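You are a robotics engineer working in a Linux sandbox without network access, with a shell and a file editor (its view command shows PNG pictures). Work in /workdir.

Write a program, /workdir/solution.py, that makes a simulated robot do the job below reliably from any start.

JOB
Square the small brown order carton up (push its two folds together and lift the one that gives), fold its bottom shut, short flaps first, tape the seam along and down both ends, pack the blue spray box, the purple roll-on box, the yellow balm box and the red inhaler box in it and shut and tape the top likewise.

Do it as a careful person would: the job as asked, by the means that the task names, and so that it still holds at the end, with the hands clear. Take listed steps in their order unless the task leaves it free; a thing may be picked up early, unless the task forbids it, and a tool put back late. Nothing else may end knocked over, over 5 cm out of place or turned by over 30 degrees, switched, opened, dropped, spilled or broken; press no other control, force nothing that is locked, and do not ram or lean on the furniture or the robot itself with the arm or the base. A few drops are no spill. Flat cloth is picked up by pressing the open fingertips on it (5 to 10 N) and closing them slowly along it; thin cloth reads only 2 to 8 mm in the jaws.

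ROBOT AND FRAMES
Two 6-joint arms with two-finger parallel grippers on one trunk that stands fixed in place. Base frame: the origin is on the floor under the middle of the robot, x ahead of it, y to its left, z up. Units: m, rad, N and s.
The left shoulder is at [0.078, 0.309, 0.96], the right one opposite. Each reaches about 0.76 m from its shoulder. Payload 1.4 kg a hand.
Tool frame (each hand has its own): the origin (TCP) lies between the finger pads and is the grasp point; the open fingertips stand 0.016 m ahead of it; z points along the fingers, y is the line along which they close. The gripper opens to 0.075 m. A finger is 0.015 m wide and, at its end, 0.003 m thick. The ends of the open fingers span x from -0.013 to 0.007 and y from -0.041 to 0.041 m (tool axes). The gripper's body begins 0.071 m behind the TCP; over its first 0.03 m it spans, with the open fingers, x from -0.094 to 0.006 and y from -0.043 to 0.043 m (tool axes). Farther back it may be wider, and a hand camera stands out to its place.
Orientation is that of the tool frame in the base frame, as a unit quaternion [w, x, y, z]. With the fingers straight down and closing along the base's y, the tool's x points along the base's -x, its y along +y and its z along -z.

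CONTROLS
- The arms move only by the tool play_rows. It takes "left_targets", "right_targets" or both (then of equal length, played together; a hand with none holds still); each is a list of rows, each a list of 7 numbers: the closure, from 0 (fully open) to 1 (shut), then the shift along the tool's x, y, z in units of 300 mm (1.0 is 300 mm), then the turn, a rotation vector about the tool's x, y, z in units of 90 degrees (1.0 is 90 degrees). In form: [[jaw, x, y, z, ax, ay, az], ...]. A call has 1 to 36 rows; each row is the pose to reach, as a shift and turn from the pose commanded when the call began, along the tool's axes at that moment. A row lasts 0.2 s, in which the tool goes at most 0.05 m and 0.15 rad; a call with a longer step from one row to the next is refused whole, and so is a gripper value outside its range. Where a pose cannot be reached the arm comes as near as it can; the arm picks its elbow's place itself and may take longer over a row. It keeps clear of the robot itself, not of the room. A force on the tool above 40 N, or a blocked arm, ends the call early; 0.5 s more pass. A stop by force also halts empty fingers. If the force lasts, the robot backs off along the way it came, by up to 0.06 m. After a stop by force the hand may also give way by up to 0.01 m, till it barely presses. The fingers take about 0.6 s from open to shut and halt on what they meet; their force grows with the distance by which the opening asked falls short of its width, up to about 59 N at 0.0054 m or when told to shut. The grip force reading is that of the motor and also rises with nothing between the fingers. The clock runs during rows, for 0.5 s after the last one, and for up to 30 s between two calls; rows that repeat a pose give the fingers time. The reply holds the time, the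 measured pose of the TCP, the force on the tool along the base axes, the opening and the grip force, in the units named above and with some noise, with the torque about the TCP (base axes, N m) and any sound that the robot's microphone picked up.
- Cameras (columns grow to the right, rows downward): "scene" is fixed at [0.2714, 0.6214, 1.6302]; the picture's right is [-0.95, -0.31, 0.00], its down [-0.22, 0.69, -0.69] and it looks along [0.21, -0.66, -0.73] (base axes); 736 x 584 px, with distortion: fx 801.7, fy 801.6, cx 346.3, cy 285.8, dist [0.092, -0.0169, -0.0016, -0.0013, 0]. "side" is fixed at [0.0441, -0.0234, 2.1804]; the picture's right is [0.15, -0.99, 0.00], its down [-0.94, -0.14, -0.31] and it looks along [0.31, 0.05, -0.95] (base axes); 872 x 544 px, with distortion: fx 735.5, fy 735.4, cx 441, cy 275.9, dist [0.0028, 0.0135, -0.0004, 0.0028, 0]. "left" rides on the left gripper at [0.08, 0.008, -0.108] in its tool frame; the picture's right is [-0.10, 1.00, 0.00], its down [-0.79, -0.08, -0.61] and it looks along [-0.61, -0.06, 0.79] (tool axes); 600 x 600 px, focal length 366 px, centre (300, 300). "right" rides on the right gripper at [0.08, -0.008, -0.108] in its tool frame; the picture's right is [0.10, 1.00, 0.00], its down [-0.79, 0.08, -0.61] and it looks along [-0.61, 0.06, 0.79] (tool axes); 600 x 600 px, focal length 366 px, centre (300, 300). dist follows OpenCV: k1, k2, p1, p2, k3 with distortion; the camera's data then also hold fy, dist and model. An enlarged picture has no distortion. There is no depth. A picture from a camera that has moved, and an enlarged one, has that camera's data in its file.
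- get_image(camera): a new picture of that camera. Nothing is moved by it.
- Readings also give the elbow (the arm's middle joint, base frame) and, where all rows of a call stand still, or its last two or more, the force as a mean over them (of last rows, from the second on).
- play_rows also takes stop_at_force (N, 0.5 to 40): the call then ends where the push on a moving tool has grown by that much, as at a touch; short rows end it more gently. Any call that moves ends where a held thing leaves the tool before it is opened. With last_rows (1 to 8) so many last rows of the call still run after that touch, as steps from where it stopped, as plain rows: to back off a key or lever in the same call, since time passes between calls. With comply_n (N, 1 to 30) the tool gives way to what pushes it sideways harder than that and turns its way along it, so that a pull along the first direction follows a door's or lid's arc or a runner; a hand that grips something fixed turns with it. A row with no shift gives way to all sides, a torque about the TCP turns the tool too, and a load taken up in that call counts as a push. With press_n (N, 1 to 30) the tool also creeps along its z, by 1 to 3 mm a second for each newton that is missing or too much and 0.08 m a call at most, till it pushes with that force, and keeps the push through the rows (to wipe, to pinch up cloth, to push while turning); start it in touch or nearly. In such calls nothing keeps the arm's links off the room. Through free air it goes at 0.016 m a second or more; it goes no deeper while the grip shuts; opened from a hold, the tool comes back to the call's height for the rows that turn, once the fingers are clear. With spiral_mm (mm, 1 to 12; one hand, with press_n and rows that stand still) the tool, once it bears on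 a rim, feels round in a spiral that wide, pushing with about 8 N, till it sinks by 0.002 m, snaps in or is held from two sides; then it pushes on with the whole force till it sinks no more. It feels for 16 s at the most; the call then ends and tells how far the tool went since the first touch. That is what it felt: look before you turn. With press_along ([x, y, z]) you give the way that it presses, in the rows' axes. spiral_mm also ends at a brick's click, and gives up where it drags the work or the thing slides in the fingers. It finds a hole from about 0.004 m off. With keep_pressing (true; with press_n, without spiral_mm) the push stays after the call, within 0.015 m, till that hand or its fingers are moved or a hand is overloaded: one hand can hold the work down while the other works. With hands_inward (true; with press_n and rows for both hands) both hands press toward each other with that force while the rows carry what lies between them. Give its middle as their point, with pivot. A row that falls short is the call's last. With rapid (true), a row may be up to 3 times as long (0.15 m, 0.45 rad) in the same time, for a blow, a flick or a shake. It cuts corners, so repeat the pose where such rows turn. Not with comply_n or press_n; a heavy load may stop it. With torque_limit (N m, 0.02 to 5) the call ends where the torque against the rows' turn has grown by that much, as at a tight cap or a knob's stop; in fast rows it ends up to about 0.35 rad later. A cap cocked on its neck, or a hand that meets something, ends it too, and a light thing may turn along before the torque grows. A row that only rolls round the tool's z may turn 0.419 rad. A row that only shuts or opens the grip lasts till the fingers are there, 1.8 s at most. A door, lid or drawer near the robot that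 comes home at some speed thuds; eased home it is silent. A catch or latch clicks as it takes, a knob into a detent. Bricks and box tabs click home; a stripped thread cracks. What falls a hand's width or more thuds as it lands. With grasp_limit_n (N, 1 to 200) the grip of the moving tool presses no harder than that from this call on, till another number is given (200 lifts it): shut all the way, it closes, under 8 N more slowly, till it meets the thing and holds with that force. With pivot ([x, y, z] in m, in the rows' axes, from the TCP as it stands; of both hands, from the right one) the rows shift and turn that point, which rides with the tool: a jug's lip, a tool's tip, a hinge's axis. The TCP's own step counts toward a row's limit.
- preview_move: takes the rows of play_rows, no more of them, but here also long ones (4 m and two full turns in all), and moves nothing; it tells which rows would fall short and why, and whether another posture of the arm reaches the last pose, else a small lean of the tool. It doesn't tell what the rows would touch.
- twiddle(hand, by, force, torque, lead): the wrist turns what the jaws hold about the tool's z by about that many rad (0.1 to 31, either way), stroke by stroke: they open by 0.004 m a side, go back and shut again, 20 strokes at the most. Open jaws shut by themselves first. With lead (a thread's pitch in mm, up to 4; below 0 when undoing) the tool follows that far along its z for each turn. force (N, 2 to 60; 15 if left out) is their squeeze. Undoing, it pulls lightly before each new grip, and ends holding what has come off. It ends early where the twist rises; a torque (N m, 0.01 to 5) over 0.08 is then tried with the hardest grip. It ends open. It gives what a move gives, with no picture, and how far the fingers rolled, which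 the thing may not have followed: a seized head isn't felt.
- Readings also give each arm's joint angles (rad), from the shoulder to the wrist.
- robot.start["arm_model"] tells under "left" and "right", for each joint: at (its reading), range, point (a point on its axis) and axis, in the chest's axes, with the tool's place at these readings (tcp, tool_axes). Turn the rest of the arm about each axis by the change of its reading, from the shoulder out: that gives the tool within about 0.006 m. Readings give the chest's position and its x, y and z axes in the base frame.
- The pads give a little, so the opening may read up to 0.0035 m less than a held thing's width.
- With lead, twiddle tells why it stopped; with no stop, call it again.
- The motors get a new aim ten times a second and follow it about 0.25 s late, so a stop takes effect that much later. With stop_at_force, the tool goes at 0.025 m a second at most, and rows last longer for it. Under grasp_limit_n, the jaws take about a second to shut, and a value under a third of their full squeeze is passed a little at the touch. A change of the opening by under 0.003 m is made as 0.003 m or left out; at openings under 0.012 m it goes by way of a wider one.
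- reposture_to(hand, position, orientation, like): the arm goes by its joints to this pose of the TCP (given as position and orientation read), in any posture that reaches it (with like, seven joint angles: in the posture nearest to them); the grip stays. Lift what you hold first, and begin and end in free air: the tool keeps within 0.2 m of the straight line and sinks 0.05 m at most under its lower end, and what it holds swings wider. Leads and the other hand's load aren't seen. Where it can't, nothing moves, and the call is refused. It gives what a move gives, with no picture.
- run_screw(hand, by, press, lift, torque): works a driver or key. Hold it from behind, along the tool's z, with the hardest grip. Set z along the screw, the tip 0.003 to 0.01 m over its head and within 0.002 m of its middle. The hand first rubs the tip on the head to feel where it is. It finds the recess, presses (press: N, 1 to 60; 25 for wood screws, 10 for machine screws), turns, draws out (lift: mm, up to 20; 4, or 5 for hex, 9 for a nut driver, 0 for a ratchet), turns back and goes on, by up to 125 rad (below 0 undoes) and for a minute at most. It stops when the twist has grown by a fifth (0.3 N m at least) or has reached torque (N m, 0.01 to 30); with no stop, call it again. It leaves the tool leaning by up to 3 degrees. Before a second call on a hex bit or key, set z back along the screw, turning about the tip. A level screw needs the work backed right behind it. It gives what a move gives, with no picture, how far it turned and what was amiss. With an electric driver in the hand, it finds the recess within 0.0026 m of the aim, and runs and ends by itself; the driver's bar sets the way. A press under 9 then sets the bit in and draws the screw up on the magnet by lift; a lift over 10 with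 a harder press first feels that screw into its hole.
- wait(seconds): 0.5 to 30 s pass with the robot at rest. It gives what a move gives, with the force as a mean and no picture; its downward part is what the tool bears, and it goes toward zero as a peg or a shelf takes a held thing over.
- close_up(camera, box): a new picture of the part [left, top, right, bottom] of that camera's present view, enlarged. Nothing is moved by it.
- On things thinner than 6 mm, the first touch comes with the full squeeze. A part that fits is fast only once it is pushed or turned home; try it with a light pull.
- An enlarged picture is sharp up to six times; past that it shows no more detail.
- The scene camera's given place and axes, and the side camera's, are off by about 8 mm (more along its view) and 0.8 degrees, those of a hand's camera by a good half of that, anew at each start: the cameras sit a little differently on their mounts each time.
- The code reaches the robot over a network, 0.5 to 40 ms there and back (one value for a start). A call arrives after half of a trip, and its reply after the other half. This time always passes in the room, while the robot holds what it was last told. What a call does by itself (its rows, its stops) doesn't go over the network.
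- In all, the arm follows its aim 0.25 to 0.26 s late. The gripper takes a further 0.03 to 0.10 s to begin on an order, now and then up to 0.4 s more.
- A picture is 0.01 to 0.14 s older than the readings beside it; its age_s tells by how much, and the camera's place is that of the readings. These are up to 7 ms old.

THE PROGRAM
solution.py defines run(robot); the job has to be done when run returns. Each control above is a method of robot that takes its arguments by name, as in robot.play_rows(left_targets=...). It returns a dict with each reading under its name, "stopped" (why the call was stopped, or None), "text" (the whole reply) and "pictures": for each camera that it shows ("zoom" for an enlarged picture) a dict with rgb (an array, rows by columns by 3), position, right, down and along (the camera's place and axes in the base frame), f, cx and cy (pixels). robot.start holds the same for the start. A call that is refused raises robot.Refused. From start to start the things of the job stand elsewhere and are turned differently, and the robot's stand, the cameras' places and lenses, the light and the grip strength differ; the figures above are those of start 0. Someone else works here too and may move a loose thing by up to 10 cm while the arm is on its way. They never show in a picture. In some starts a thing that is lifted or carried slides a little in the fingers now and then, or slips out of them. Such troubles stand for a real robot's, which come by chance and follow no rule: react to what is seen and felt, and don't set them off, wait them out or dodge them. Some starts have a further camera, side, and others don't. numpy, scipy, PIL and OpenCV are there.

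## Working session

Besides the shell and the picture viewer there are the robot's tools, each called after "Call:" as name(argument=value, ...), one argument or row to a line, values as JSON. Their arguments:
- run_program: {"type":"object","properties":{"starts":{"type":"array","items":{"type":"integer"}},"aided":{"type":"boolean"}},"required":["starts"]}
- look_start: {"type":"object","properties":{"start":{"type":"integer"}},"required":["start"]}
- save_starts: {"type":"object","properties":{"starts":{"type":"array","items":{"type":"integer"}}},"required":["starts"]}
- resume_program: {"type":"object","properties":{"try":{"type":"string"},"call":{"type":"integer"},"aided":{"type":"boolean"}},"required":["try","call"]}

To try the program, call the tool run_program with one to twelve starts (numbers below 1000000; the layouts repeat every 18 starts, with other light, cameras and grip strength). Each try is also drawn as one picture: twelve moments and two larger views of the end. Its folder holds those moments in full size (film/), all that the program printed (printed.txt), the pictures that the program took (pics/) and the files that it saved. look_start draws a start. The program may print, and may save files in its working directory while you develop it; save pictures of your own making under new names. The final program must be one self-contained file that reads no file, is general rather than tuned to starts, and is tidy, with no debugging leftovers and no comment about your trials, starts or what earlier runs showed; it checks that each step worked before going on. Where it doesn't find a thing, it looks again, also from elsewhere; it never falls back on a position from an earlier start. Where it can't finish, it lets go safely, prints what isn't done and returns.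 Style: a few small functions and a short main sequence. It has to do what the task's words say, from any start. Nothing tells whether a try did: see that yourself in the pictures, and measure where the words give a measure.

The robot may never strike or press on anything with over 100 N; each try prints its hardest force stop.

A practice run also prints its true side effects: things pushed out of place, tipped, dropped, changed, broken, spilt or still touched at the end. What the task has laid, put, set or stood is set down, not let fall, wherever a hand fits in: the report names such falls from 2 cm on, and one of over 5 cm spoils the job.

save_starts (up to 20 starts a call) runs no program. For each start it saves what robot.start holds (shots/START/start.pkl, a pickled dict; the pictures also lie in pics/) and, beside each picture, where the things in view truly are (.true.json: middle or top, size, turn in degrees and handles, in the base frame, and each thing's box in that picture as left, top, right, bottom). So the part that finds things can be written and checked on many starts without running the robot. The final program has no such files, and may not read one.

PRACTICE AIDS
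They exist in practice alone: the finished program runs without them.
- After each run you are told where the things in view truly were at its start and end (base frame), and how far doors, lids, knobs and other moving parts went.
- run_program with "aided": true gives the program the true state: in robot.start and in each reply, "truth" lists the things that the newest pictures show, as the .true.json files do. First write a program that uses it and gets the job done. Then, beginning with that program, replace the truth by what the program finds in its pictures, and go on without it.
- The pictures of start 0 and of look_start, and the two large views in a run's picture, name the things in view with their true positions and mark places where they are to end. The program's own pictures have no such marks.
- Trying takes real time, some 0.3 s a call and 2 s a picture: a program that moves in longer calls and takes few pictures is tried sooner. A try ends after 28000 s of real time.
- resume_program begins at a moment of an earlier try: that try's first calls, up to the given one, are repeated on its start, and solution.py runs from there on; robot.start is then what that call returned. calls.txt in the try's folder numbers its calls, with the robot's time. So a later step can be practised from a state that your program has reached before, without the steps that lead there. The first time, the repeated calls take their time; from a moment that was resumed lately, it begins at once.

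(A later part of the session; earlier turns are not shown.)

```bash
cd /workdir; cat src/p1*.py src/p2*.py
```

```text
"""Erects an order carton, tapes its bottom, packs four boxes and tapes its top.

Lengths are in metres, forces in newtons, joint angles in radians and all other angles in
degrees. A pose is a 4 x 4 matrix in the base frame. A shape is a set of blocks, given as
(poses, half sizes).
"""
import contextlib
import functools
import itertools

import cv2
import numpy as np
from scipy.linalg import block_diag
from scipy.spatial.transform import Rotation

X, Y, Z = np.eye(3)
TABLE = 0.74


class Trouble(Exception):
    """A step did not work."""


def check(condition, complaint):
    if not condition:
        raise Trouble(complaint)


# ---------------------------------------------------------------------------- geometry

def unit(v):
    return np.asarray(v, float) / np.linalg.norm(v)


def wrap(angle, period=360):
    return (angle + period / 2) % period - period / 2


def way(heading):
    return np.stack([np.cos(np.radians(heading)), np.sin(np.radians(heading)), 0 * heading], -1)


def heading_of(v):
    return np.degrees(np.arctan2(v[1], v[0]))


def rotation(vector):
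    return cv2.Rodrigues(np.asarray(vector, float))[0]


def rotation_vector(R):
    return Rotation.from_matrix(R[:3, :3]).as_rotvec()


def turn(axis, angle):
    return rotation(unit(axis) * np.radians(angle))


def pose(position, R=np.eye(3)):
    T = np.eye(4)
    T[:3, :3], T[:3, 3] = R, position
    return T


def inverse(T):
    return pose(-T[:3, :3].T @ T[:3, 3], T[:3, :3].T)


def at(T, points):
    return np.asarray(points, float) @ T[:3, :3].T + T[:3, 3]


def shifted(T, shift):
    return pose(T[:3, 3] + shift, T[:3, :3])


def turned(T, axis, angle, about):
    R = turn(axis, angle)
    return pose(about + R @ (T[:3, 3] - about), R @ T[:3, :3])


def nudged(T, x):
    """T shifted by x[:3] and turned by the rotation vector x[3:], in the outer frame's axes."""
    return pose(T[:3, 3] + x[:3], rotation(x[3:6]) @ T[:3, :3])


def difference(A, B):
    """The nudge that leads from A to B."""
    return np.r_[B[:3, 3] - A[:3, 3], rotation_vector(B[:3, :3] @ A[:3, :3].T)]


def steps_between(A, B, length, angle):
    d = difference(A, B)
    return max(np.linalg.norm(d[:3]) / length, np.degrees(np.linalg.norm(d[3:])) / angle)


def line(A, B, count):
    d = difference(A, B)
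    return [nudged(A, d * (k + 1) / count) for k in range(count)]


def pointing(z, y):
    """The rotation whose z axis is z and whose y axis is nearest to y."""
    z = unit(z)
    y = unit(y - z * (y @ z))
    return np.column_stack([np.cross(y, z), y, z])


def facing(heading, pitch, roll=0):
    """A tool that points along heading, pitch below level, with its camera underneath."""
    return turn(Z, heading) @ turn(Y, 90 + pitch) @ turn(Z, roll)


def blocks(*parts):
    """A shape from (pose, size) pairs."""
    return np.array([T for T, _ in parts]), np.array([size for _, size in parts], float) / 2


def moved(shape, T):
    return T @ shape[0], shape[1]


def joined(shapes):
    return tuple(np.concatenate(part) for part in zip(*shapes))


def within(shape, points):
    """Points in the frame of each block."""
    offsets = np.asarray(points)[..., None, :] - shape[0][:, :3, 3]
    return sum(offsets[..., k, None] * shape[0][:, k, :3] for k in range(3))


def gap_to_shape(balls, shape):
    beyond = np.abs(within(shape, balls[..., :3])) - shape[1]
    distance = np.linalg.norm(np.maximum(beyond, 0), axis=-1) + np.minimum(beyond.max(-1), 0)
    return (distance.min(-1) - balls[..., 3]).min(-1)


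def gap_to_balls(balls, others):
    a, b = balls[..., :3], others[..., :3]
    squares = (a * a).sum(-1)[..., None] + (b * b).sum(-1)[..., None, :] - 2 * a @ b.swapaxes(-1, -2)
    return (np.sqrt(np.maximum(squares, 0)) - balls[..., 3:] - others[..., None, :, 3]).min((-1, -2))


def chain(first, last, count):
    """A row of balls, each as x, y, z, radius."""
    return np.linspace(first, last, count)


# ---------------------------------------------------------------------------- the arms

JOINT_LOW = np.array([-2.583, -1.536, 0.035, -1.536, 0.035, -2.059])
JOINT_HIGH = np.array([3.019, 2.059, 3.054, 1.536, 3.106, 2.059])
STIFFNESS = np.array([80, 80, 80, 10, 10, 10])
FRICTION = np.array([0.006, 0.020, 0.017, 0.013, 0.013, 0.013])    # angle by which a joint trails
DROOP = np.array([0, 0.002, 0.004, 0, 0, 0])
BACKLASH = np.radians([0.09, 0.09, 0.03, 0.17, 0.22, 0.25])
JOINT_NOISE = np.radians([0.1, 0.12, 0.12, 0.2, 0.2, 0.2])
CAMERAS = ('left', 'right', 'scene', 'side')
# how far off may be each arm's joints, foot and camera mount, and then each fixed camera
ERROR_SPREAD = np.r_[np.tile([8, 14, 8, 35, 20, 45, 8, 3, 4, 12, 12, 1, 5, 5, 5, 7, 7, 7], 2),
                     np.tile([9, 9, 9, 14, 14, 14], 2)] / 1000
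UPPER_ARM, FOREARM, WRIST = 0.264, np.array([0.245, 0, 0.06]), 0.0741
FLANGE_TO_TOOL = pose([0.1662, 0, -0.044], turn(Y, 90))
OPEN = 0.075
TIP = 0.016 * Z
TRUNK = blocks((pose([0.02, 0, 0.82]), (0.3, 0.92, 0.11)), (pose([-0.03, 0, 1.3]), (0.08, 0.08, 1)),
               (pose([0.06, 0.3, 0.92]), (0.11, 0.11, 0.11)),
               (pose([0.06, -0.3, 0.92]), (0.11, 0.11, 0.11)))
LINK_BALLS = (chain([0, 0, 0.12, 0.042], [0, 0, UPPER_ARM, 0.042], 4),
              chain([0.03, 0, 0.05, 0.04], [0.23, 0, 0.06, 0.034], 7),
              np.array([[0, 0, 0, 0.04], [0.05, 0, 0.03, 0.04], [0.074, 0, 0.07, 0.038]]),
              chain([-0.015, 0, 0, 0.038], [0.015, 0, 0, 0.038], 2))


def hand_balls(opening):
    balls = [chain([-0.044, 0, -0.11, 0.035], [-0.044, 0, -0.14, 0.035], 2),
             chain([0, 0, -0.112, 0.015], [0.06, 0, -0.112, 0.013], 4), [[0.082, 0, -0.112, 0.02]]]
    for side in (-1, 1):
        near, far = side * (opening / 2 + 0.002), side * (opening / 2 + 0.012)
        balls += [chain([0, near, 0.012, 0.005], [-0.006, far, -0.055, 0.013], 6),
                  chain([-0.016, near, -0.003, 0.006], [-0.082, far, -0.06, 0.013], 5),
                  chain([-0.075, side * 0.028, -0.086, 0.021], [-0.012, side * 0.028, -0.086, 0.021], 3)]
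    return np.concatenate(balls)


def tip_at(point, R, offset=TIP):
    """The tool pose that puts the fingertips, or another point of the tool, at point."""
    return pose(point - R @ offset, R)


def hinge(axis, angle, offset):
    T = np.zeros(np.shape(angle) + (4, 4))
    i, j = (axis + 1) % 3, (axis + 2) % 3
    T[..., axis, axis] = T[..., 3, 3] = 1
    T[..., i, i] = T[..., j, j] = np.cos(angle)
    T[..., j, i], T[..., i, j] = np.sin(angle), -np.sin(angle)
    T[..., :3, 3] = offset
    return T


class Arm:
    """An arm's geometry, calibration and present orders. Joints and poses are the true ones."""

    def __init__(self, bot, name):
        self.bot, self.name = bot, name
        self.side = 1 if name == 'right' else -1
        self.shoulder = np.array([0.06, -0.3 * self.side, 0.96])
        self.opening, self.cargo, self.offsets = OPEN, np.zeros((0, 4)), np.zeros(6)
        self.weight = self.push = (np.zeros(3), TIP)
        self.restart()
        self.lens = inverse(self.command) @ View(bot.readings['pictures'][name]).stated
        self.calibrate(np.zeros(18))

    def calibrate(self, errors):
        """Errors of the six joints, of the arm's foot and of the camera's mount."""
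        self.aim, self.offsets = self.aim + errors[:6] - self.offsets, errors[:6]
        self.foot, self.mount = self.fixtures(errors)

    def fixtures(self, errors):
        return nudged(pose(self.shoulder), errors[6:12]) @ pose(-self.shoulder), nudged(self.lens, errors[12:])

    def restart(self):
        """Takes the place where the arm is as the one it was told."""
        position, (w, x, y, z) = self.reading('position'), self.reading('orientation')
        self.command = pose(position, Rotation.from_quat([x, y, z, w]).as_matrix())
        self.lead, self.trim = np.zeros(6), np.zeros(6)
        self.aim = self.joints

    def confirm(self):
        """Tells the robot that same place outright, since rows only say how to go on from the last one."""
        position, orientation, like = (self.reading(what).tolist() for what in ('position', 'orientation', 'joint angles'))
        with contextlib.suppress(self.bot.robot.Refused):
            self.bot.readings = self.bot.robot.reposture_to(hand=self.name, position=position, orientation=orientation, like=like)

    def reading(self, what):
        return np.array(self.bot.readings[self.name + '_' + what])

    @property
    def encoders(self):
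        return np.delete(self.reading('joint angles'), 2) - BACKLASH * self.lead / FRICTION

    @property
    def joints(self):
        return self.encoders + self.offsets

    @property
    def place(self):
        return self.tool(self.joints)

    @property
    def busy(self):
        return self.push[0].any() or self.weight[0].any()

    @property
    def goal(self):
        return self.tool(self.aim)

    def links(self, q):
        q = np.moveaxis(np.asarray(q), -1, 0)
        upper = hinge(2, self.side * q[0], self.shoulder) @ hinge(1, q[1], 0.02 * X)
        fore = upper @ hinge(1, q[2] - np.pi / 2, UPPER_ARM * Z)
        wrist = fore @ hinge(1, q[3], FOREARM)
        flange = wrist @ hinge(2, self.side * (np.pi / 2 - q[4]), WRIST * X)
        return upper, fore, wrist, flange, flange @ hinge(0, self.side * q[5], 0) @ FLANGE_TO_TOOL

    def tool(self, q):
        return self.foot @ self.links(q)[-1]

    def solve(self, T):
        """The joints for one pose or many, and how far they are from their limits."""
        F = inverse(self.foot) @ np.asarray(T) @ inverse(FLANGE_TO_TOOL)
        x, y, z = np.moveaxis(F[..., :3, 3] - self.shoulder, -1, 0)
        azimuth = np.arctan2(y, x)
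        M = hinge(2, -azimuth, 0) @ F
        pitch, roll = np.arctan2(-M[..., 2, 0], M[..., 0, 0]), np.arctan2(-M[..., 1, 2], M[..., 1, 1])
        out, up = np.hypot(x, y) - 0.02 - WRIST * np.cos(pitch), z + WRIST * np.sin(pitch)
        a, b, span = UPPER_ARM, np.linalg.norm(FOREARM), np.hypot(out, up)
        bend = np.arccos(np.clip((span ** 2 - a * a - b * b) / (2 * a * b), -1, 1))
        lift = np.arctan2(out, up) - np.arctan2(b * np.sin(bend), a + b * np.cos(bend))
        elbow = bend + np.arctan2(FOREARM[2], FOREARM[0])
        q = np.stack([self.side * azimuth, lift, elbow, wrap(pitch - lift - elbow + np.pi / 2, 2 * np.pi),
                      np.pi / 2 - self.side * np.arcsin(np.clip(M[..., 1, 0], -1, 1)), self.side * roll], -1)
        room = np.minimum(q - self.offsets - JOINT_LOW, JOINT_HIGH - q + self.offsets).min(-1)
        return q, np.minimum(room, (a + b - span - 0.003) * 10)

    def jacobian(self, q):
        T = self.tool(q + np.r_[np.zeros((1, 6)), 1e-5 * np.eye(6)])
        spin = T[1:, :3, :3] @ T[0, :3, :3].T
        return np.c_[T[1:, :3, 3] - T[0, :3, 3], spin[:, [2, 0, 1], [1, 2, 0]]].T / 1e-5

    def balls(self, q, opening=None):
        hand = np.r_[hand_balls(self.opening if opening is None else opening), self.cargo]
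        parts = [np.concatenate([local[:, :3] @ F[..., :3, :3].swapaxes(-1, -2) + F[..., None, :3, 3],
                                 np.broadcast_to(local[:, 3:], F.shape[:-2] + (len(local), 1))], -1)
                 for local, F in zip(LINK_BALLS + (hand,), self.foot @ np.array(self.links(q)))]
        return np.concatenate(parts, -2)

    def clearance(self, q, ignore=(), opening=None, alone=False, touch=None):
        """The gap to the nearest thing not named in ignore; the fingers' ends may meet the shape touch."""
        balls = self.balls(q, opening)
        shapes = [shape for name, shape in self.bot.obstacles.items() if name not in ignore]
        gap = gap_to_shape(balls, joined(shapes + [TRUNK]))
        upper_arm = np.stack([balls[..., 0, :] + k * (balls[..., 1, :] - balls[..., 0, :]) for k in range(-2, 3)], -2)
        gap = np.minimum(gap, gap_to_balls(balls[..., 16:, :], upper_arm) - 0.025)
        if touch is not None:
            gap = np.minimum(gap, gap_to_shape(balls[..., balls.reshape(-1, *balls.shape[-2:])[0, :, 3] > 0.009, :], touch))
        other = self.bot.left if self.side > 0 else self.bot.right
        return gap if alone else np.minimum(gap, gap_to_balls(balls, other.balls(other.joints)))

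    def rate(self, options, alone=True, **how):
        """For each series of poses its least gap, or a tenth of its joints' room; 0.02 is plenty."""
        q, room = self.solve(options)
        scores = np.minimum(room.min(1) / 10, 0.02)
        good = np.flatnonzero(scores > 0)
        for part in np.array_split(good, len(good) // 100 + 1) if len(good) else ():
            scores[part] = np.minimum(scores[part], self.clearance(q[part], alone=alone, **how).min(1))
        return scores

    def choose(self, options, costs=0, **how):
        """The series of poses that has enough room and costs least."""
        options = np.array(options)
        scores = self.rate(options, **how)
        best = (np.minimum(scores, 0.012) - costs - (scores < 0)).argmax()
        check(scores[best] >= 0, 'the %s arm has no room for its work' % self.name)
        return options[best]

    def raised(self, T, height):
        """T lifted, and leaned outward as far as the wrist needs it."""
        T = shifted(T, height * Z)
        axis = np.cross(T[:3, 3] - self.shoulder, Z)
        options = np.array([turned(T, axis, angle, T[:3, 3]) for angle in range(0, 45, 2)])
        return options[np.minimum(self.solve(options)[1], 0.06).argmax()]

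    def order(self, q):
        """The pose to command for the joints q, with friction and loads allowed for."""
        self.lead = np.clip(self.lead + 4 * (q - self.aim), -FRICTION, FRICTION)
        self.aim, R = q, self.tool(q)[:3, :3]
        wrench = sum(np.r_[force, np.cross(R @ point, force)] for force, point in (self.weight, self.push))
        told = (q - self.offsets + self.lead * (1 + BACKLASH / FRICTION) - DROOP + self.trim
                + self.jacobian(q).T @ wrench / STIFFNESS)
        told[2] = max(told[2], 0.32)
        return self.links(np.clip(told, JOINT_LOW + 0.005, JOINT_HIGH - 0.005))[-1]

    def correct(self, ignore=()):
        """Adds what the arm is short of its goal to its orders, except along the given ways."""
        J = self.jacobian(self.aim)
        miss = J @ (self.aim - self.joints)
        for direction in ignore:
            miss[:3] -= (miss[:3] @ direction) * direction
        short = np.linalg.solve(J, miss)
        short[np.abs(short) < 0.002] = 0
        back = short * self.lead < 0
        self.trim += np.where(back, 0.4, 0.8) * short
        self.trim *= min(1, 0.05 / max(np.linalg.norm(J[:3] @ self.trim), 1e-9))
        self.lead = np.where(back, np.sign(short) * FRICTION * 0.8, self.lead)
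        return np.linalg.norm(miss[:3])

    def move(self, *poses, **how):
        self.bot.move({self: poses}, **how)

    def move_by(self, shift, **how):
        self.move(shifted(self.goal, shift), **how)

    def settle(self, **how):
        self.bot.settle(self, **how)

    def press(self, force, *poses, point=TIP, **how):
        """Builds up a push on point of the tool, while it goes through the poses."""
        self.bot.move({self: poses}, pushes={self: (force, point)}, **how)

    def set_jaws(self, opening, **how):
        self.opening = opening
        self.bot.send({self: [self.command]}, **how)

    def travel(self, T, opening=None, ignore=()):
        """Goes to T by a way round all known things."""
        goal, room = self.solve(T)
        check(room > -0.01, 'the %s arm cannot reach a pose' % self.name)
        self.opening = self.opening if opening is None else opening
        self.trim, self.push = np.zeros(6), (np.zeros(3), TIP)
        orders = []
        for q in route(lambda q: self.clearance(q, ignore), self.aim, goal):
            count = int(np.abs(q - self.aim).max() / 0.1) + 1
            orders += [self.order(step) for step in np.linspace(self.aim, q, count + 1)[1:]]
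        self.bot.send({self: orders})


def route(clearance, start, goal, margin=0.025):
    """Waypoints in joint space from start to goal, by way of up to two random postures."""
    ends = np.array([start, goal])
    tight = clearance(ends) - 0.003

    def free(a, b):
        q = np.linspace(a, b, int(np.abs(b - a).max() / 0.04) + 2)
        needed = (tight + 0.06 * np.abs(q[:, None] - ends).max(-1)).min(-1)
        return (clearance(q) > np.minimum(needed, margin)).all()

    def length(*path):
        return np.linalg.norm(np.diff([start, *path, goal], axis=0) * [2, 2, 2, 1, 1, 0.5], axis=1).sum()

    if free(start, goal):
        return [goal]
    random = np.random.default_rng(0)
    for spread in (0.15, 0.25, 0.35, 0.5, 0.5, 0.7):
        vias = start + random.uniform(-0.2, 1.2, (80, 1)).clip(0, 1) * (goal - start)
        vias = np.clip(vias + random.normal(0, spread, vias.shape), JOINT_LOW + 0.15, JOINT_HIGH - 0.15)
        vias = sorted(vias[(clearance(vias) > margin) & (vias[:, 2] > 0.5)], key=length)
        firsts, lasts = [], []
        for q in vias:
            ways = free(start, q), free(q, goal)
            if all(ways):
                return [q, goal]
            firsts += [q] * int(ways[0])
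            lasts += [q] * int(ways[1])
        for a, b in sorted(itertools.product(firsts, lasts), key=lambda pair: length(*pair))[:60]:
            if free(a, b):
                return [a, b, goal]
    raise Trouble('there is no free way for an arm')


class Bot:
    """Both arms, the cameras and what is known of the things around."""

    def __init__(self, robot):
        self.robot, self.readings = robot, robot.start
        self.arms = self.left, self.right = Arm(self, 'left'), Arm(self, 'right')
        self.obstacles, self.places, self.heard = {}, {}, []
        self.errors, self.root = np.zeros(len(ERROR_SPREAD)), np.diag(ERROR_SPREAD)
        self.fixed = {name: View(picture, name) for name, picture in robot.start['pictures'].items()
                      if name in CAMERAS[2:]}
        self.tints, self.flat, self.squeezes = {}, {}, {}
        self.lying, self.upright, self.packed = True, False, []

    def send(self, orders, **options):
        """Plays commanded poses, given as equally long lists by arm."""
        paths = {arm: [arm.command] for arm in orders}
        for poses in zip(*orders.values()):
            count = int(max(steps_between(paths[arm][-1], T, 0.048, 8.3) for arm, T in zip(orders, poses))) + 1
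            for arm, T in zip(orders, poses):
                paths[arm] += line(paths[arm][-1], T, count)
        for first in range(1, len(next(iter(paths.values()))), 36):
            rows = {}
            for arm, path in paths.items():
                local = inverse(arm.command) @ np.array(path[first:first + 36])
                rows[arm.name + '_targets'] = [
                    [1 - arm.opening / OPEN] + (T[:3, 3] / 0.3).tolist()
                    + (rotation_vector(T) / (np.pi / 2)).tolist() for T in local]
                arm.command = path[first:first + 36][-1]
            self.take(self.robot.play_rows(**rows, **options), orders)

    def take(self, reply, arms=()):
        self.readings = reply
        self.heard += [text for text in reply['text'].splitlines() if text.startswith('heard')]
        if reply['stopped'] or 'out of reach' in reply['text']:
            for arm in arms:
                arm.push = (np.zeros(3), TIP)
                arm.restart()
            for arm in arms:
                arm.confirm()
            raise Trouble('a move ended early: %s' % (reply['stopped'] or 'out of reach'))

    def wait(self, seconds):
        self.take(self.robot.wait(seconds=seconds))

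    def move(self, paths, step=0.025, angle=6, pushes=None, opening=None):
        """Moves hands together in straight lines through their poses; pushes grow on the way."""
        legs = max(1, *map(len, paths.values()))
        stops = {arm: ([arm.goal, *poses] + [(arm.goal, *poses)[-1]] * legs)[:legs + 1]
                 for arm, poses in paths.items()}
        counts = [int(max(steps_between(T[k], T[k + 1], step, angle) for T in stops.values())) + (3 if pushes else 1)
                  for k in range(legs)]
        plans = {arm: arm.solve(sum((line(T[k], T[k + 1], counts[k]) for k in range(legs)), []))
                 for arm, T in stops.items()}
        for arm, (_, room) in plans.items():
            check(room.min() > -0.04, 'the %s arm cannot follow a path' % arm.name)
        orders, strain = {}, 0
        for arm, (joints, _) in plans.items():
            force, point = (pushes or {}).get(arm, arm.push)
            arm.opening = arm.opening if opening is None else opening
            orders[arm], stretch = [], arm.command - arm.goal
            for q, present in zip(joints, np.linspace(arm.push[0], force, len(joints) + 1)[1:]):
                arm.push = (present, point)
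                orders[arm].append(arm.order(q))
            strain = max(strain, np.linalg.norm((orders[arm][-1] - arm.goal - stretch)[:3, 3]))
        # an order that runs far ahead of the hand within one call would count as a blocked arm
        for part in np.array_split(np.arange(sum(counts)), min(int(strain / 0.035) + 1, sum(counts))):
            self.send({arm: [poses[k] for k in part] for arm, poses in orders.items()})

    def settle(self, *arms, ignore=(), rounds=3, tolerance=0.0015):
        for _ in range(rounds):
            before = [(arm.lead, arm.trim.copy()) for arm in arms]
            if max([arm.correct(ignore) for arm in arms]) < tolerance:
                for arm, (lead, trim) in zip(arms, before):
                    arm.lead, arm.trim = lead, trim
                return
            self.send({arm: [arm.order(arm.aim)] for arm in arms})

    def eye(self, view, errors):
        """Where the camera of a view was, given the errors of arms and cameras."""
        k = CAMERAS.index(view.camera)
        if view.camera in self.fixed:
            whole = self.fixed[view.camera].stated
            return nudged(whole, errors[24 + 6 * k:][:6]) @ inverse(whole) @ view.stated
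        arm, own = self.arms[k], errors[18 * k:][:18]
        foot, mount = arm.fixtures(own)
        return foot @ arm.links(view.encoders + own[:6])[-1] @ mount

    def learn(self, shift, covariance):
        """Improves the calibration; both are given in units of its present doubt."""
        self.errors = self.errors + self.root @ shift
        self.root = self.root @ np.linalg.cholesky(covariance)
        for k, arm in enumerate(self.arms):
            arm.calibrate(self.errors[18 * k:][:18])
        for view in self.fixed.values():
            view.place = self.eye(view, self.errors)

    def view(self, picture, camera):
        view, k = View(picture, camera, self.tints.get(camera, 1)), CAMERAS.index(camera)
        view.encoders = self.arms[k].encoders if k < 2 else None
        view.place = self.eye(view, self.errors)
        view.rates = np.column_stack([difference(view.place, self.eye(view, self.errors + step)) / 1e-5
                                      for step in 1e-5 * np.eye(len(self.errors))])
        shake = view.rates[:, 18 * k:][:, :6] * JOINT_NOISE if k < 2 else np.zeros((6, 6))
        view.noise = np.linalg.cholesky(shake @ shake.T + 0.0004 ** 2 * np.eye(6))
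        balls = np.concatenate([arm.balls(arm.joints)[:-len(arm.cargo) or None] for arm in self.arms])
        view.blockers = np.c_[at(inverse(view.place), balls[:, :3]), balls[:, 3]]
        return view

    def look(self, arm):
        return self.view(self.robot.get_image(camera=arm.name)['pictures'][arm.name], arm.name)

    def look_fixed(self, target=None, radius=0.2):
        """Views of the fixed cameras, enlarged around target if there is one."""
        views = []
        for name, whole in self.fixed.items():
            if target is None:
                picture = self.robot.get_image(camera=name)['pictures'][name]
            else:
                size = np.array(whole.rgb.shape[1::-1])
                reach = radius * whole.focus[0] / np.linalg.norm(whole.place[:3, 3] - target)
                half = size / 2 * np.clip(2 * reach / size[1], 1 / 6, 0.99)
                middle = np.clip(whole.project(target), half, size - half)
                box = np.r_[middle - half, middle + half].astype(int).tolist()
                picture = self.robot.close_up(camera=name, box=box)['pictures']['zoom']
            views.append(self.view(picture, name))
        return views
```

```bash
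cd /workdir; cat src/p3*.py | sed -n 1,250p
```

```text
# ---------------------------------------------------------------------------- seeing

# hue, half width of hue, least and most saturation, least brightness
COLOURS = {'brown': (32, 11, 0.24, 0.68, 0.12), 'orange': (31, 10, 0.53, 2, 0.2),
           'green': (140, 45, 0.13, 0.5, 0.1), 'white': (0, 200, -1, 0.17, 0.55),
           'blue': (217, 18, 0.3, 2, 0.15), 'purple': (272, 22, 0.25, 2, 0.12),
           'yellow': (53, 9, 0.42, 2, 0.2), 'red': (3, 13, 0.42, 2, 0.15), 'dark': (0, 200, -1, 0.2, -1)}


def ramp(value, low, high):
    return np.clip((value - low) / (high - low), 0, 1)


class View:
    """A picture, the true place of its camera and the balls of the arms that hide things in it."""

    def __init__(self, picture, camera=None, tint=1):
        axes = np.column_stack([picture['right'], picture['down'], picture['along']])
        self.place = self.stated = pose(picture['position'], Rotation.from_matrix(axes).as_matrix())
        self.focus = np.array([picture['f'], picture.get('fy', picture['f'])])
        self.centre = np.array([picture['cx'], picture['cy']]) - 0.5
        self.distortion = picture.get('dist', np.zeros(5))
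        self.rgb = cv2.GaussianBlur((picture['rgb'] / tint).astype(np.float32), (0, 0), 0.7)
        self.camera, self.masks = camera, {}

    def project(self, points, place=None):
        """Pixels of points; those that the camera cannot see land far outside the picture."""
        local = at(inverse(self.place if place is None else place), points)
        x, y = np.moveaxis(local[..., :2] / np.maximum(local[..., 2:], 1e-3), -1, 0)
        r = x * x + y * y
        k1, k2, p1, p2, k3 = self.distortion
        gain = np.where(r < 1.5, 1 + r * (k1 + r * (k2 + r * k3)), 10)
        return np.stack([x * gain + 2 * p1 * x * y + p2 * (r + 2 * x * x),
                         y * gain + 2 * p2 * x * y + p1 * (r + 2 * y * y)], -1) * self.focus + self.centre

    def shows(self, points, border=5):
        pixels, (rows, columns) = self.project(points), self.rgb.shape[:2]
        last_row = 0.72 * rows if self.camera in CAMERAS[:2] else rows
        inside = ((pixels > border) & (pixels < np.array([columns, last_row]) - border)).all(-1)
        local = at(inverse(self.place), points)
        distance = np.linalg.norm(local, axis=-1, keepdims=True)
        centres, radii = self.blockers[:, :3], self.blockers[:, 3]
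        along = local / distance @ centres.T
        hidden = ((centres ** 2).sum(1) - along ** 2 < radii ** 2) & (along > 0.05) & (along < distance)
        return inside & (local[..., 2] > 0.03) & ~hidden.any(-1)

    def mask(self, *colours):
        """How much each pixel has one of the colours, from 0 to 1."""
        if colours not in self.masks:
            hue, saturation, value = cv2.split(cv2.cvtColor(self.rgb / 255, cv2.COLOR_RGB2HSV))
            self.masks[colours] = np.max([
                ramp(np.abs(wrap(hue - middle)), width + 2, width - 2) * ramp(value, dim - 0.03, dim + 0.03)
                * ramp(saturation, low - 0.03, low + 0.03) * ramp(saturation, high + 0.03, high - 0.03)
                * (value < 0.3 if name == 'dark' else 1)
                for name in colours for middle, width, low, high, dim in [COLOURS[name]]], 0).astype(np.float32)
        return self.masks[colours]

    def sample(self, image, pixels):
        grid = pixels.reshape(len(pixels), -1, 2).astype(np.float32)
        found = cv2.remap(image, grid[..., 0], grid[..., 1], cv2.INTER_LINEAR, borderMode=cv2.BORDER_REPLICATE)
        return found.reshape(pixels.shape[:-1] + image.shape[2:])

    def share(self, points, *colours):
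        """The mean of a mask over those points that are in view, and how many they are."""
        points = points[self.shows(points)]
        return (self.sample(self.mask(*colours), self.project(points)).mean() if len(points) else 0), len(points)


def edge_points(halves, spacing):
    """Points along the edges of blocks: the block, the place in it and the edge's axis."""
    found = []
    for k, half in enumerate(halves):
        for axis, signs in itertools.product(range(3), itertools.product((-1, 1), repeat=2)):
            count = int(2 * half[axis] / spacing)
            if count > 1:
                points = np.tile(np.insert(signs, axis, 0) * half, (count, 1))
                points[:, axis] = np.linspace(-1, 1, count) * (half[axis] - spacing * 0.7)
                found.append(np.c_[np.full(count, k), points, np.full(count, axis)])
    found = np.concatenate(found)
    return found[:, 0].astype(int), found[:, 1:4], found[:, 4].astype(int)


def on_blocks(shape, block, local):
    return shape[0][block, :3, 3] + np.einsum('nij,nj->ni', shape[0][block, :3, :3], local)


def first_hit(shape, origin, rays):
    """Where each ray first meets the shape, in lengths of the ray; infinite where it misses."""
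    start = within(shape, origin)
    along = within(shape, origin + rays) - start + 1e-12
    a, b = (-shape[1] - start) / along, (shape[1] - start) / along
    near, far = np.minimum(a, b).max(-1), np.maximum(a, b).min(-1)
    return np.where((near < far) & (far > 0), near, np.inf).min(-1)


def outline(shape, view, place, others=None, spacing=0.006):
    """Points on a shape's silhouette: block, place in it, pixel and outward normal in the picture."""
    block, local, axis = edge_points(shape[1], spacing)
    points, eye = on_blocks(shape, block, local), place[:3, 3]
    keep = view.shows(at(view.place @ inverse(place), points))
    block, local, axis, points = block[keep], local[keep], axis[keep], points[keep]
    rays = points - eye
    normals = np.cross(shape[0][block, :3, axis], rays)
    normals /= np.linalg.norm(normals, axis=1, keepdims=True) + 1e-12
    normals *= np.sign(((points - shape[0][block, :3, 3]) * normals).sum(1, keepdims=True))
    pixel = np.linalg.norm(rays, axis=1, keepdims=True) / view.focus[0]
    keep = np.isinf(first_hit(shape, eye, rays + 0.0002 * normals))
    keep &= np.isinf(first_hit(shape, eye, rays + 3 * pixel * normals))
    if others is not None:
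        keep &= first_hit(others, eye, rays) > 1
    outward = normals[keep] @ place[:3, :2]
    outward /= np.linalg.norm(outward, axis=1, keepdims=True) + 1e-12
    return block[keep], local[keep], view.project(points[keep], place), outward


def seek_edges(view, pixels, outward, reach, colours, close):
    """How far out from each pixel the colours end, to a fraction of a pixel; NaN where they do not.

    If the pixels are close to the edge already, the place where the table begins counts too.
    """
    if not len(pixels):
        return np.zeros(0)
    span = np.arange(-reach - 4, reach + 4.1, 0.5)
    grid = pixels[:, None] + span[:, None] * outward[:, None]
    inner, rows = np.arange(8, len(span) - 8), np.arange(len(pixels))
    sums = np.cumsum([view.sample(view.mask(*colours), grid), -0.9 * close * view.sample(view.mask('green'), grid)], -1)
    drop = ((2 * sums[..., inner] - sums[..., inner - 7] - sums[..., inner + 7]) / 7).max(0)
    best = (drop * (1 - 0.4 * np.abs(span[inner]) / reach)).argmax(1)
    window = view.sample(view.rgb, grid[rows[:, None], inner[best][:, None] + np.arange(-7, 8)])
    inside, outside = window[:, :3].mean(1), window[:, -3:].mean(1)
    contrast = inside - outside - 0.8 * (inside - outside).mean(1, keepdims=True)
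    blend = np.einsum('nkc,nc->nk', window - outside[:, None], contrast)
    blend /= ((inside - outside) * contrast).sum(1, keepdims=True) + 1e-6
    gripper = (outside.max(1) < 75) & (np.ptp(outside, axis=1) < 0.17 * outside.max(1) + 3)
    offset = span[inner[best]] - 3.75 + np.clip(blend, -0.1, 1.1).sum(1) / 2
    return np.where((drop[rows, best] > 0.5) & ~gripper, offset, np.nan)


class Fit:
    """Fits a model, which gives a shape for its parameters, to silhouettes in views.

    The parameters stay within about spread of guess. The calibration may change too, within its
    doubt and toward pull, and each view by its own noise. Afterwards quality is the share of the
    silhouette that lies on an edge, and support the number of such points.
    """

    def __init__(self, bot, model, guess, spread, views, colours, reach=0.02, others=None, pull=0):
        self.bot, self.model, self.views, self.guess = bot, model, views, np.array(guess, float)
        self.spread, self.shared = np.array(spread), slice(len(guess), len(guess) + len(bot.errors))
        prior = np.zeros(self.shared.stop + 6 * len(views))
        x, prior[self.shared], self.links = prior.copy(), pull, []
        for k, view in enumerate(views):
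            view.place = bot.eye(view, bot.errors)
            own = view.noise @ np.eye(6, 6 * len(views), 6 * k)
            self.links.append(block_diag(np.diag(self.spread), np.c_[view.rates @ bot.root, own]))
        for width in [reach * 0.6 ** k for k in range(12) if reach * 0.6 ** k > 0.003] + [0.002, 0.002]:
            self.match(x, width, colours, others)
            for _ in range(3):
                normal, slope = self.equations(x)
                x = x - np.linalg.solve(normal + np.eye(len(x)), slope + x - prior)
        self.x, self.places = self.unpack(x)
        self.shift, self.covariance = x[self.shared], np.linalg.inv(normal + np.eye(len(x)))
        apart = np.delete(np.delete(normal + np.eye(len(x)), self.shared, 0), self.shared, 1)
        self.doubt = np.sqrt(np.diag(np.linalg.inv(apart)))[:len(guess)] * self.spread
        self.support = sum(self.hits)
        self.quality = self.support / max(sum(self.totals), 1)

    def teach(self):
        self.bot.learn(self.shift, self.covariance[self.shared, self.shared])

    def unpack(self, x):
        return (self.guess + self.spread * x[:len(self.guess)],
                [nudged(view.place, link[-6:] @ x) for view, link in zip(self.views, self.links)])

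    def match(self, x, width, colours, others):
        parameters, places = self.unpack(x)
        shape, self.edges, self.totals = self.model(parameters), [], []
        for view, place in zip(self.views, places):
            block, local, pixels, outward = outline(shape, view, place, others)
            distance = np.linalg.norm(place[:3, 3] - shape[0][:, :3, 3].mean(0))
            reach = int(np.clip(width * view.focus[0] / distance, 3, 70))
            offset = seek_edges(view, pixels, outward, reach, colours, width < 0.005)
            ok = ~np.isnan(offset)
            self.edges.append((block[ok], local[ok], (pixels + offset[:, None] * outward)[ok], outward[ok] * 2 / reach))
            self.totals.append(len(ok))

    def misses(self, k, shape, place):
        block, local, pixels, outward = self.edges[k]
        return ((self.views[k].project(on_blocks(shape, block, local), place) - pixels) * outward).sum(1)

    def equations(self, x):
        parameters, places = self.unpack(x)
        shape, normal, slope, self.hits = self.model(parameters), 0, 0, []
        shapes = [self.model(parameters + step) for step in 1e-5 * np.eye(len(parameters))]
        for k, (place, link) in enumerate(zip(places, self.links)):
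            misses = self.misses(k, shape, place)
            changed = [self.misses(k, other, place) for other in shapes]
            changed += [self.misses(k, shape, nudged(place, step)) for step in 1e-5 * np.eye(6)]
            J = (changed - misses) / 1e-5
            weighted = J / (1 + 4 * misses ** 2)
            normal, slope = normal + link.T @ (weighted @ J.T) @ link, slope + link.T @ (weighted @ misses)
            self.hits.append(int((np.abs(misses) < 1).sum()))
        return normal, slope


class Map:
    """A grid over the workplace, on which views are laid together."""

    CELL = 0.005

    def __init__(self, middle=(0.42, -0.1), radius=(0.52, 0.85)):
        x, y = (np.arange(m - r, m + r, self.CELL) for m, r in zip(middle, radius))
        self.points = np.stack(np.meshgrid(x, y, [0.0], indexing='ij'), -1)[:, :, 0]

    def colour(self, views, colours, heights):
        """The mean of a mask over all views and heights that see each cell; 0 where none does."""
        total = seen = 0
        for view, height in itertools.product(views, heights):
            points = self.points + (TABLE + height) * Z
            shown = view.shows(points[::2, ::2]).repeat(2, 0).repeat(2, 1)[:len(points), :points.shape[1]]
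            total = total + shown * view.sample(view.mask(*colours), view.project(points))
            seen = seen + shown
        return total / (seen + 0.3)

    def cover(self, values, size, heading):
        """The mean of values over a rectangle, for each place of its middle."""
        count = int(np.hypot(*size[:2]) / 2 / self.CELL) + 1
        cells = (np.indices((2 * count + 1,) * 2).transpose(1, 2, 0) - count) * self.CELL
        beyond = np.abs(cells @ turn(Z, heading)[:2, :2]) - np.array(size[:2]) / 2
        kernel = ramp(beyond.max(-1), self.CELL / 2, -self.CELL / 2)
        return cv2.filter2D(values.astype(np.float32), -1, kernel / kernel.sum(), borderType=cv2.BORDER_CONSTANT)

    def search(self, values, size, headings=range(-90, 90, 6)):
        """The rectangle that covers the highest values: their mean and its x, y and heading."""
        scores = np.array([self.cover(values, size, heading) for heading in headings])
        k, i, j = np.unravel_index(scores.argmax(), scores.shape)
        return scores[k, i, j], np.r_[self.points[i, j, :2], headings[k]]


def locate(views, colours, size, grid=None, headings=range(-90, 90, 6)):
    """Roughly where a block of this colour and size stands on the table."""
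    grid = grid or Map()
    heights = size[2] * (np.array([0.2, 0.5, 0.9]) if size[2] > 0.02 else np.ones(1))
    values = grid.colour(views, colours, heights) - grid.colour(views, ('green',), heights)
    return grid.search(values, size, headings)
```

```bash
cd /workdir; cat src/p4*.py
```

```text
# ---------------------------------------------------------------------------- the things

LONG, WIDE, CARD, FLAP, SLOT = 0.2, 0.15, 0.0035, 0.076, 0.003
LONG_WALL, SHORT_WALL = 0.106, 0.098
FLAT_CARTON = (LONG + WIDE, LONG_WALL + 2 * FLAP, 0.009)
CARD_COLOUR = np.array([1.23, 1.03, 0.74])
BOX = np.array([0.128, 0.035, 0.082])
BOXES = ('blue', 'purple', 'yellow', 'red')
LEAFLET, LEAFLET_LEAN = (0.193, 0.42, 0.267), 30
ROLL, ROLLER = np.array([0.037, 0.0085, 0]), np.array([0.1415, -0.0505, 0])
HANDLE = np.array([-0.0885, -0.017, -0.002])
GUN_LEVEL = 0.029
FINGERTIPS = np.array([[0.0067, -0.039, 0.0127], [0.0067, 0.039, 0.0127]])


def on_table(spot, height=0):
    """The pose for x, y and heading."""
    return pose([spot[0], spot[1], TABLE + height], turn(Z, spot[2]))


def spot_of(T):
    return np.r_[T[:2, 3], heading_of(T[:3, 0])]


def carton_shape(T, fold=90, upper=(0, 0, 0, 0), lower=(0, 0, 0, 0)):
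    """Walls and flaps round T's z axis, in the order -y, +x, +y, -x; the long walls lie along x."""
    sides, parts = (LONG * X, WIDE * way(fold)), []
    for k, sign in enumerate((1, 1, -1, -1)):
        width, height = (WIDE, SHORT_WALL) if k % 2 else (LONG, LONG_WALL)
        along = sign * sides[k % 2] / width
        out = np.array([along[1], -along[0], 0])
        middle = sides[1 - k % 2] * (sign if k % 2 else -sign) / 2 + out * CARD / 2
        parts.append((pose(middle, np.column_stack([along, Z, out])), (width, height, CARD)))
        for end, angle in ((1, np.radians(upper[k])), (-1, np.radians(lower[k]))):
            free, face = end * Z * np.cos(angle) - out * np.sin(angle), end * out * np.cos(angle) + Z * np.sin(angle)
            parts.append((pose(middle + (end * Z * height + free * FLAP) / 2, np.column_stack([along, free, face])),
                          (width - 2 * SLOT, FLAP, CARD)))
    return moved(blocks(*parts), T)


def lying_pose(spot, fold):
    """The carton on its front wall, with its bottom flaps to the right of the heading."""
    return on_table(spot, CARD + WIDE * way(fold)[1] / 2) @ pose(0, turn(X, 90))


def lying_carton(spot, fold=2):
    return carton_shape(lying_pose(spot, fold), fold)


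def box_size(flat):
    return BOX[[0, 2, 1]] if flat else BOX


def box_shape(spot, flat):
    return block_on_table(spot, box_size(flat))


def leaflet_shape(spot):
    depth, width, height = LEAFLET
    slope = turn(Y, LEAFLET_LEAN - 90)
    length = height / slope[2, 0]
    return blocks((on_table(spot) @ pose(-depth / 2 * X, slope) @ pose(length / 2 * X), (length, width, 0.002)))


def block_on_table(spot, size):
    return blocks((on_table(spot, size[2] / 2), size))


def gun_shape(T):
    """The tape roll and the handle."""
    roll = [(pose(ROLL, turn(Z, angle)), (0.1075, 0.0142, 0.05)) for angle in range(0, 180, 15)]
    return moved(blocks(*roll, (pose(HANDLE), (0.13, 0.021, 0.033))), T)


def gun_bulk(T):
    return moved(blocks((pose(ROLL), (0.11, 0.11, 0.058)), (pose(HANDLE), (0.13, 0.025, 0.036)),
                        (pose([0.12, -0.035, 0]), (0.07, 0.06, 0.058))), T)


# ---------------------------------------------------------------------------- getting bearings

def rest_pose(arm):
    return pose([0.18, -0.55 * arm.side, 1.05], facing(-65 * arm.side, 72))


def rest(*arms):
    for arm in arms:
        arm.travel(rest_pose(arm))


def viewpoints(arm, target, distances=(0.25, 0.4), slopes=(35, 85), margin=0.04):
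    """Free postures from which the hand's camera sees target above the fingers."""
    random, count = np.random.default_rng(int(arm.bot.readings['t'])), 8000
    angles = random.uniform([0, 90 + slopes[0], 0], [360, 90 + slopes[1], 360], (count, 3))
    cameras = np.tile(np.eye(4), (count, 1, 1))
    cameras[:, :3, :3] = Rotation.from_euler('ZYZ', angles, degrees=True).as_matrix()
    cameras[:, :3, 3] = target - cameras[:, :3, 2] * random.uniform(*distances, (count, 1))
    off_centre = hinge(0, random.uniform(-0.35, -0.15, count), 0) @ hinge(1, random.uniform(-0.2, 0.2, count), 0)
    q, room = arm.solve(cameras @ off_centre @ inverse(arm.mount))
    q = q[room > 0.1][:400]
    return q[arm.clearance(q) > margin] if len(q) else q


def many_viewpoints(arm, target, count):
    """Varied postures to see target from, as near and steep as the arm's reach allows."""
    for farthest, flattest in ((0.42, 35), (0.52, 28), (0.62, 22)):
        postures = viewpoints(arm, target, (0.27, farthest), (flattest, 85))
        if len(postures) > 100:
            break
    check(len(postures) > count, 'the %s arm has no place to look from' % arm.name)
    return varied(postures, arm.aim, count)


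def look_at(arm, target, unlike=None, **limits):
    """Takes a picture of target from the nearest good posture, on another side than unlike."""
    postures = viewpoints(arm, target, **limits)
    check(len(postures), 'the %s arm has no place to look from' % arm.name)
    cost = np.linalg.norm((postures - arm.aim) * [2, 2, 2, 1, 1, 0.7], axis=1)
    if unlike is not None:
        eyes = (arm.tool(postures) @ arm.mount)[:, :3, 3]
        cost -= 15 * np.linalg.norm(eyes - unlike.place[:3, 3], axis=1).clip(0, 0.2)
    arm.travel(arm.tool(postures[cost.argmin()]))
    return arm.bot.look(arm)


def varied(postures, start, count):
    """Some postures that differ much from each other, in an order that is quick to go through."""
    chosen, tour = [postures[np.abs(postures - start).max(1).argmin()]], [start]
    while len(chosen) < count:
        nearest = np.linalg.norm((postures[:, None] - chosen) * [2, 1.5, 1.5, 1, 1, 0.7], axis=2).min(1)
        chosen.append(postures[nearest.argmax()])
    while chosen:
        tour.append(chosen.pop(np.abs(np.array(chosen) - tour[-1]).max(1).argmin()))
    return tour[1:]


def balance_colours(bot, view, spot):
    """Learns a camera's colour cast from the card."""
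    patch = np.random.default_rng(0).uniform(-0.1, 0.1, (200, 3)) * [1, 1, 0]
    points = at(on_table(spot, 0.009), patch)
    if view.shows(points).sum() > 20:
        tint = np.median(view.sample(view.rgb, view.project(points[view.shows(points)])), axis=0) / CARD_COLOUR
        bot.tints[view.camera] = np.clip(bot.tints.get(view.camera, 1) * tint / tint.mean(), 0.85, 1.15)


def fingertip_pixels(arm, views):
    """Where the open fingers end in a hand's pictures: they are what stays dark in all of them."""
    brightest, pixels = np.max([view.rgb.max(-1) for view in views], 0), []
    for column, row in views[0].project(FINGERTIPS, arm.lens).round().astype(int) - 50:
        window = brightest[row:row + 100, column:column + 100]
        light = np.median(window[:20])
        dark = cv2.morphologyEx(ramp(window, 0.7 * light, 0.55 * light), cv2.MORPH_OPEN, np.ones((3, 3)))
        widths = dark.sum(1)
        top = np.argmax(widths > 3)
        check(top > 0, 'the fingertips are not clearly seen')
        pixels.append((column + np.average(np.arange(100), weights=dark[top:top + 4].sum(0)),
                       row + top - (widths[top] - 3) / (widths[top] - widths[top - 1])))
    return np.array(pixels)


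def fingertip_equations(bot, arm, views):
    """What the fingertips in a hand's pictures tell of the errors, linearised."""
    def pixels(errors):
        return views[0].project(FINGERTIPS, arm.fixtures(errors[18 * bot.arms.index(arm):][:18])[1]).ravel() / 1.5

    rates = np.column_stack([pixels(bot.errors + step) - pixels(bot.errors) for step in 1e-5 * np.eye(48)]) / 1e-5
    return rates, fingertip_pixels(arm, views).ravel() / 1.5 - pixels(bot.errors) + rates @ bot.errors


def find_flat_carton(bot, views):
    score, spot = locate(views, ('brown',), FLAT_CARTON)
    check(score > 0.4, 'the flat carton is not in sight')
    spot[2] = wrap(spot[2] + 90, 180) - 90
    return Fit(bot, lying_carton, spot, [0.02, 0.02, 5], views, ('brown',), 0.03).x


def put_flat_carton(bot, spot):
    bot.places['carton'], bot.obstacles['carton'] = spot, block_on_table(spot, FLAT_CARTON)


def sight(bot, view, shape, reach):
    """Whether a view shows the shape well; the calibration learns from it if so."""
    fit = Fit(bot, lambda _: shape, [], [], [view], ('brown',), reach)
    if fit.quality > 0.5 and fit.support > 60:
        fit.teach()
        return True


def settle_calibration(bot, spot, views, equations):
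    """Weighs all views of the carton and the fingertips together; gives the carton's spot."""
    rates, seen = (np.concatenate(part) for part in zip(*equations))
    covariance = np.linalg.inv(rates.T @ rates + np.diag(ERROR_SPREAD ** -2))
    bot.root = np.linalg.cholesky(covariance)
    pull = np.linalg.solve(bot.root, covariance @ rates.T @ seen - bot.errors)
    fit = Fit(bot, lying_carton, spot, [0.03, 0.03, 5], views, ('brown',), 0.008, pull=pull)
    check(np.mean(np.array(fit.hits) < 0.4 * np.array(fit.totals)) < 0.2, 'the views of the carton do not agree')
    fit.teach()
    return fit.x


def calibrate(bot):
    """Looks at the flat carton from many postures to learn the errors of arms and cameras."""
    bot.obstacles = {'unknown': blocks((pose([0.5, 0, TABLE]), (1, 2, 0.2)), (pose([0.8, 0, 1]), (0.45, 2, 0.6)))}
    bot.errors, bot.root = 0 * bot.errors, np.diag(ERROR_SPREAD)
    bot.learn(0 * bot.errors, np.eye(len(bot.errors)))
    rest(*bot.arms)
    spot = find_flat_carton(bot, bot.look_fixed())
    middle, shape, equations = np.r_[spot[:2], TABLE], lying_carton(spot), []
    views = [view for view in bot.look_fixed(middle, 0.25) if sight(bot, view, shape, 0.035)]
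    for arm in bot.arms:
        own = []
        for q in many_viewpoints(arm, middle, 8):
            arm.travel(arm.tool(q), OPEN)
            view = bot.look(arm)
            own += [view] if sight(bot, view, shape, 0.025 if len(own) > 1 else 0.07) else []
        check(len(own) > 4, 'the %s camera saw too little of the carton' % arm.name)
        equations.append(fingertip_equations(bot, arm, own))
        views += own
        rest(arm)
    put_flat_carton(bot, settle_calibration(bot, spot, views, equations))
    for view in {view.camera: view for view in views}.values():
        balance_colours(bot, view, bot.places['carton'])


def find_table(bot, views):
    """The table's frame has its origin in the middle of the front edge and x pointing inward."""
    grid = Map()
    green = cv2.morphologyEx(np.uint8(grid.colour(views, ('green',), [0]) > 0.45), cv2.MORPH_OPEN, np.ones((5, 5)))
    _, labels, stats, _ = cv2.connectedComponentsWithStats(green)
    cells = grid.points[(stats[labels, cv2.CC_STAT_AREA] > 400) & (green > 0)][:, :2]
    check(len(cells) > 2000, 'the table is not in sight')
    middle, size, angle = cv2.minAreaRect(np.float32(cells * 1000))
    heading, size = wrap(angle + 90 * (size[0] > size[1]), 180), np.sort(size) / 1000 + grid.CELL
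    centre = on_table([middle[0] / 1000, middle[1] / 1000, heading])
    bot.table, bot.table_size = centre @ pose(-size[0] / 2 * X), size
    bot.obstacles['table'] = blocks((centre @ pose(-0.1 * Z), (size[0] + 0.01, 2.5, 0.2)))
    inside = (np.abs(at(inverse(centre), grid.points)[..., :2]) < size / 2).all(-1)
    card = grid.colour(views, ('white',), [0]) - 3 * grid.colour(views, ('green',), [0])
    _, spot = grid.search(card * inside, LEAFLET, [heading])
    bot.places['leaflet'] = Fit(bot, leaflet_shape, spot, [0.02, 0.02, 3], views, ('white',), 0.03).x
    bot.obstacles['leaflet'] = joined([leaflet_shape(bot.places['leaflet']),
                                       block_on_table(bot.places['leaflet'], LEAFLET[:2] + (0.02,))])
    bot.obstacles['wall'] = blocks((bot.table @ pose((size[0] + 0.1) * X), (0.2, 2.5, 2)))


def others_than(bot, *names):
    return joined([shape for name, shape in bot.obstacles.items() if name not in names + ('table', 'wall', 'unknown')])


def find_gun(bot, views, near=None):
    grid = Map() if near is None else Map(near[:2], (0.3, 0.3))
    roll = grid.cover(grid.colour(views, ('orange', 'red'), [0.01, 0.03, 0.05]), (0.09, 0.09), 0)
    roll = np.minimum(roll, 3 * grid.cover(grid.colour(views, ('orange',), [0.01, 0.03, 0.05]), (0.09, 0.09), 0))
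    check(roll.max() > 0.35, 'the tape gun is not in sight')
    middle = grid.points.reshape(-1, 3)[roll.argmax()]
    spots = [np.r_[(middle - turn(Z, heading) @ ROLL)[:2], heading] for heading in range(-180, 180, 4)]
    handle = HANDLE + np.linspace(-0.06, 0.06, 13)[:, None] * X
    spot = max(spots, key=lambda s: sum(np.prod(view.share(at(on_table(s, GUN_LEVEL), handle), 'red')) for view in views))
    fit = Fit(bot, lambda s: gun_shape(on_table(s, GUN_LEVEL)), spot, [0.02, 0.02, 10], views, ('orange', 'red'), 0.015)
    check(fit.support > 30, 'the tape gun is not clearly seen')
    bot.places['gun'], bot.obstacles['gun'] = fit.x, gun_bulk(on_table(fit.x, GUN_LEVEL))
    return fit


def box_candidates(bot, colour, views):
    """Rough spots where the views show a box of this colour on the table, standing or flat."""
    grid = Map()
    x, y, _ = np.moveaxis(at(inverse(bot.table), grid.points), -1, 0)
    allowed = (x > -0.04) & (x < bot.table_size[0]) & (np.abs(y) < bot.table_size[1] / 2 + 0.04)
    allowed &= gap_to_shape(np.insert(grid.points + (TABLE + GUN_LEVEL) * Z, 3, 0, -1)[:, :, None], bot.obstacles['gun']) > 0.01
    for flat in (False, True):
        size = box_size(flat)
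        heights = size[2] * np.array([0.2, 0.5, 0.9])
        values = (grid.colour(views, (colour,), heights) - grid.colour(views, ('green',), heights)) * allowed
        score, spot = grid.search(values, size)
        if score > 0.15:
            yield spot, flat


def fit_box(bot, colour, spot, flat, views, reach):
    return Fit(bot, lambda s: box_shape(s, flat), spot, [reach, reach, 800 * reach], views, (colour, 'white'), reach,
               others_than(bot, colour))


def accept_box(bot, colour, fit, flat, least):
    if fit.quality > least and fit.support > 40 and (fit.doubt < [0.003, 0.003, 2]).all():
        put_box(bot, colour, fit.x, flat)
        if fit.quality > 0.6:
            fit.teach()
        return True


def find_box(bot, colour, views):
    """Whether the views show the box clearly anywhere on the table."""
    fits = [(fit_box(bot, colour, spot, flat, views, 0.018), flat) for spot, flat in box_candidates(bot, colour, views)]
    return fits and accept_box(bot, colour, *max(fits, key=lambda found: found[0].quality), 0.45)


def put_box(bot, colour, spot, flat):
    bot.places[colour], bot.flat[colour], bot.obstacles[colour] = spot, flat, box_shape(spot, flat)


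def look_round(bot, target, slopes):
    """Two close views of target by the nearer arm, which keeps above all boxes, and the fixed views."""
    arm, known = min(bot.arms, key=lambda a: np.linalg.norm(a.shoulder - target)), dict(bot.obstacles)
    bot.obstacles.setdefault('unknown', blocks((bot.table, (2, 2, 0.18))))
    try:
        views = [look_at(arm, target, distances=(0.25, 0.45), slopes=slopes)]
        views.append(look_at(arm, target, views[0], distances=(0.25, 0.45), slopes=slopes))
        rest(*bot.arms)
    finally:
        bot.obstacles = known
    return views + bot.look_fixed()


def search_box(bot, colour, views):
    """Finds a box in the views, or else in new ones."""
    for slopes in ((45, 85), (30, 60), (65, 88), None):
        if find_box(bot, colour, views):
            return
        check(slopes, 'the %s box is not to be found' % colour)
        spots = [spot for spot, _ in box_candidates(bot, colour, views)] + [bot.places.get(colour, [0.45, 0.1])]
        views = look_round(bot, np.r_[spots[0][:2], TABLE + 0.03], slopes)


def track_box(bot, colour, *arms):
    """Looks at a box where it should be, and farther afield if it is not there."""
    spot, flat = bot.places[colour], bot.flat[colour]
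    views = [bot.look(arm) for arm in arms] + bot.look_fixed(on_table(spot, 0.03)[:3, 3])
    if not accept_box(bot, colour, fit_box(bot, colour, spot, flat, views, 0.012), flat, 0.55):
        search_box(bot, colour, views)


def survey(bot):
    """Finds the table, the leaflet, the tape gun and the boxes."""
    carton, views = on_table(bot.places['carton']), bot.look_fixed()
    for arm in bot.arms:
        target = np.r_[0.9 * bot.places['carton'][0], carton[1, 3] - 0.33 * arm.side, TABLE]
        for q in varied(viewpoints(arm, target, (0.33, 0.45), (45, 85)), arm.aim, 3 - arm.side):
            arm.travel(arm.tool(q))
            views.append(bot.look(arm))
        rest(arm)
    find_table(bot, views)
    find_gun(bot, views)
    for colour in [colour for colour in BOXES if not find_box(bot, colour, views)]:
        search_box(bot, colour, views)
    del bot.obstacles['unknown']
```

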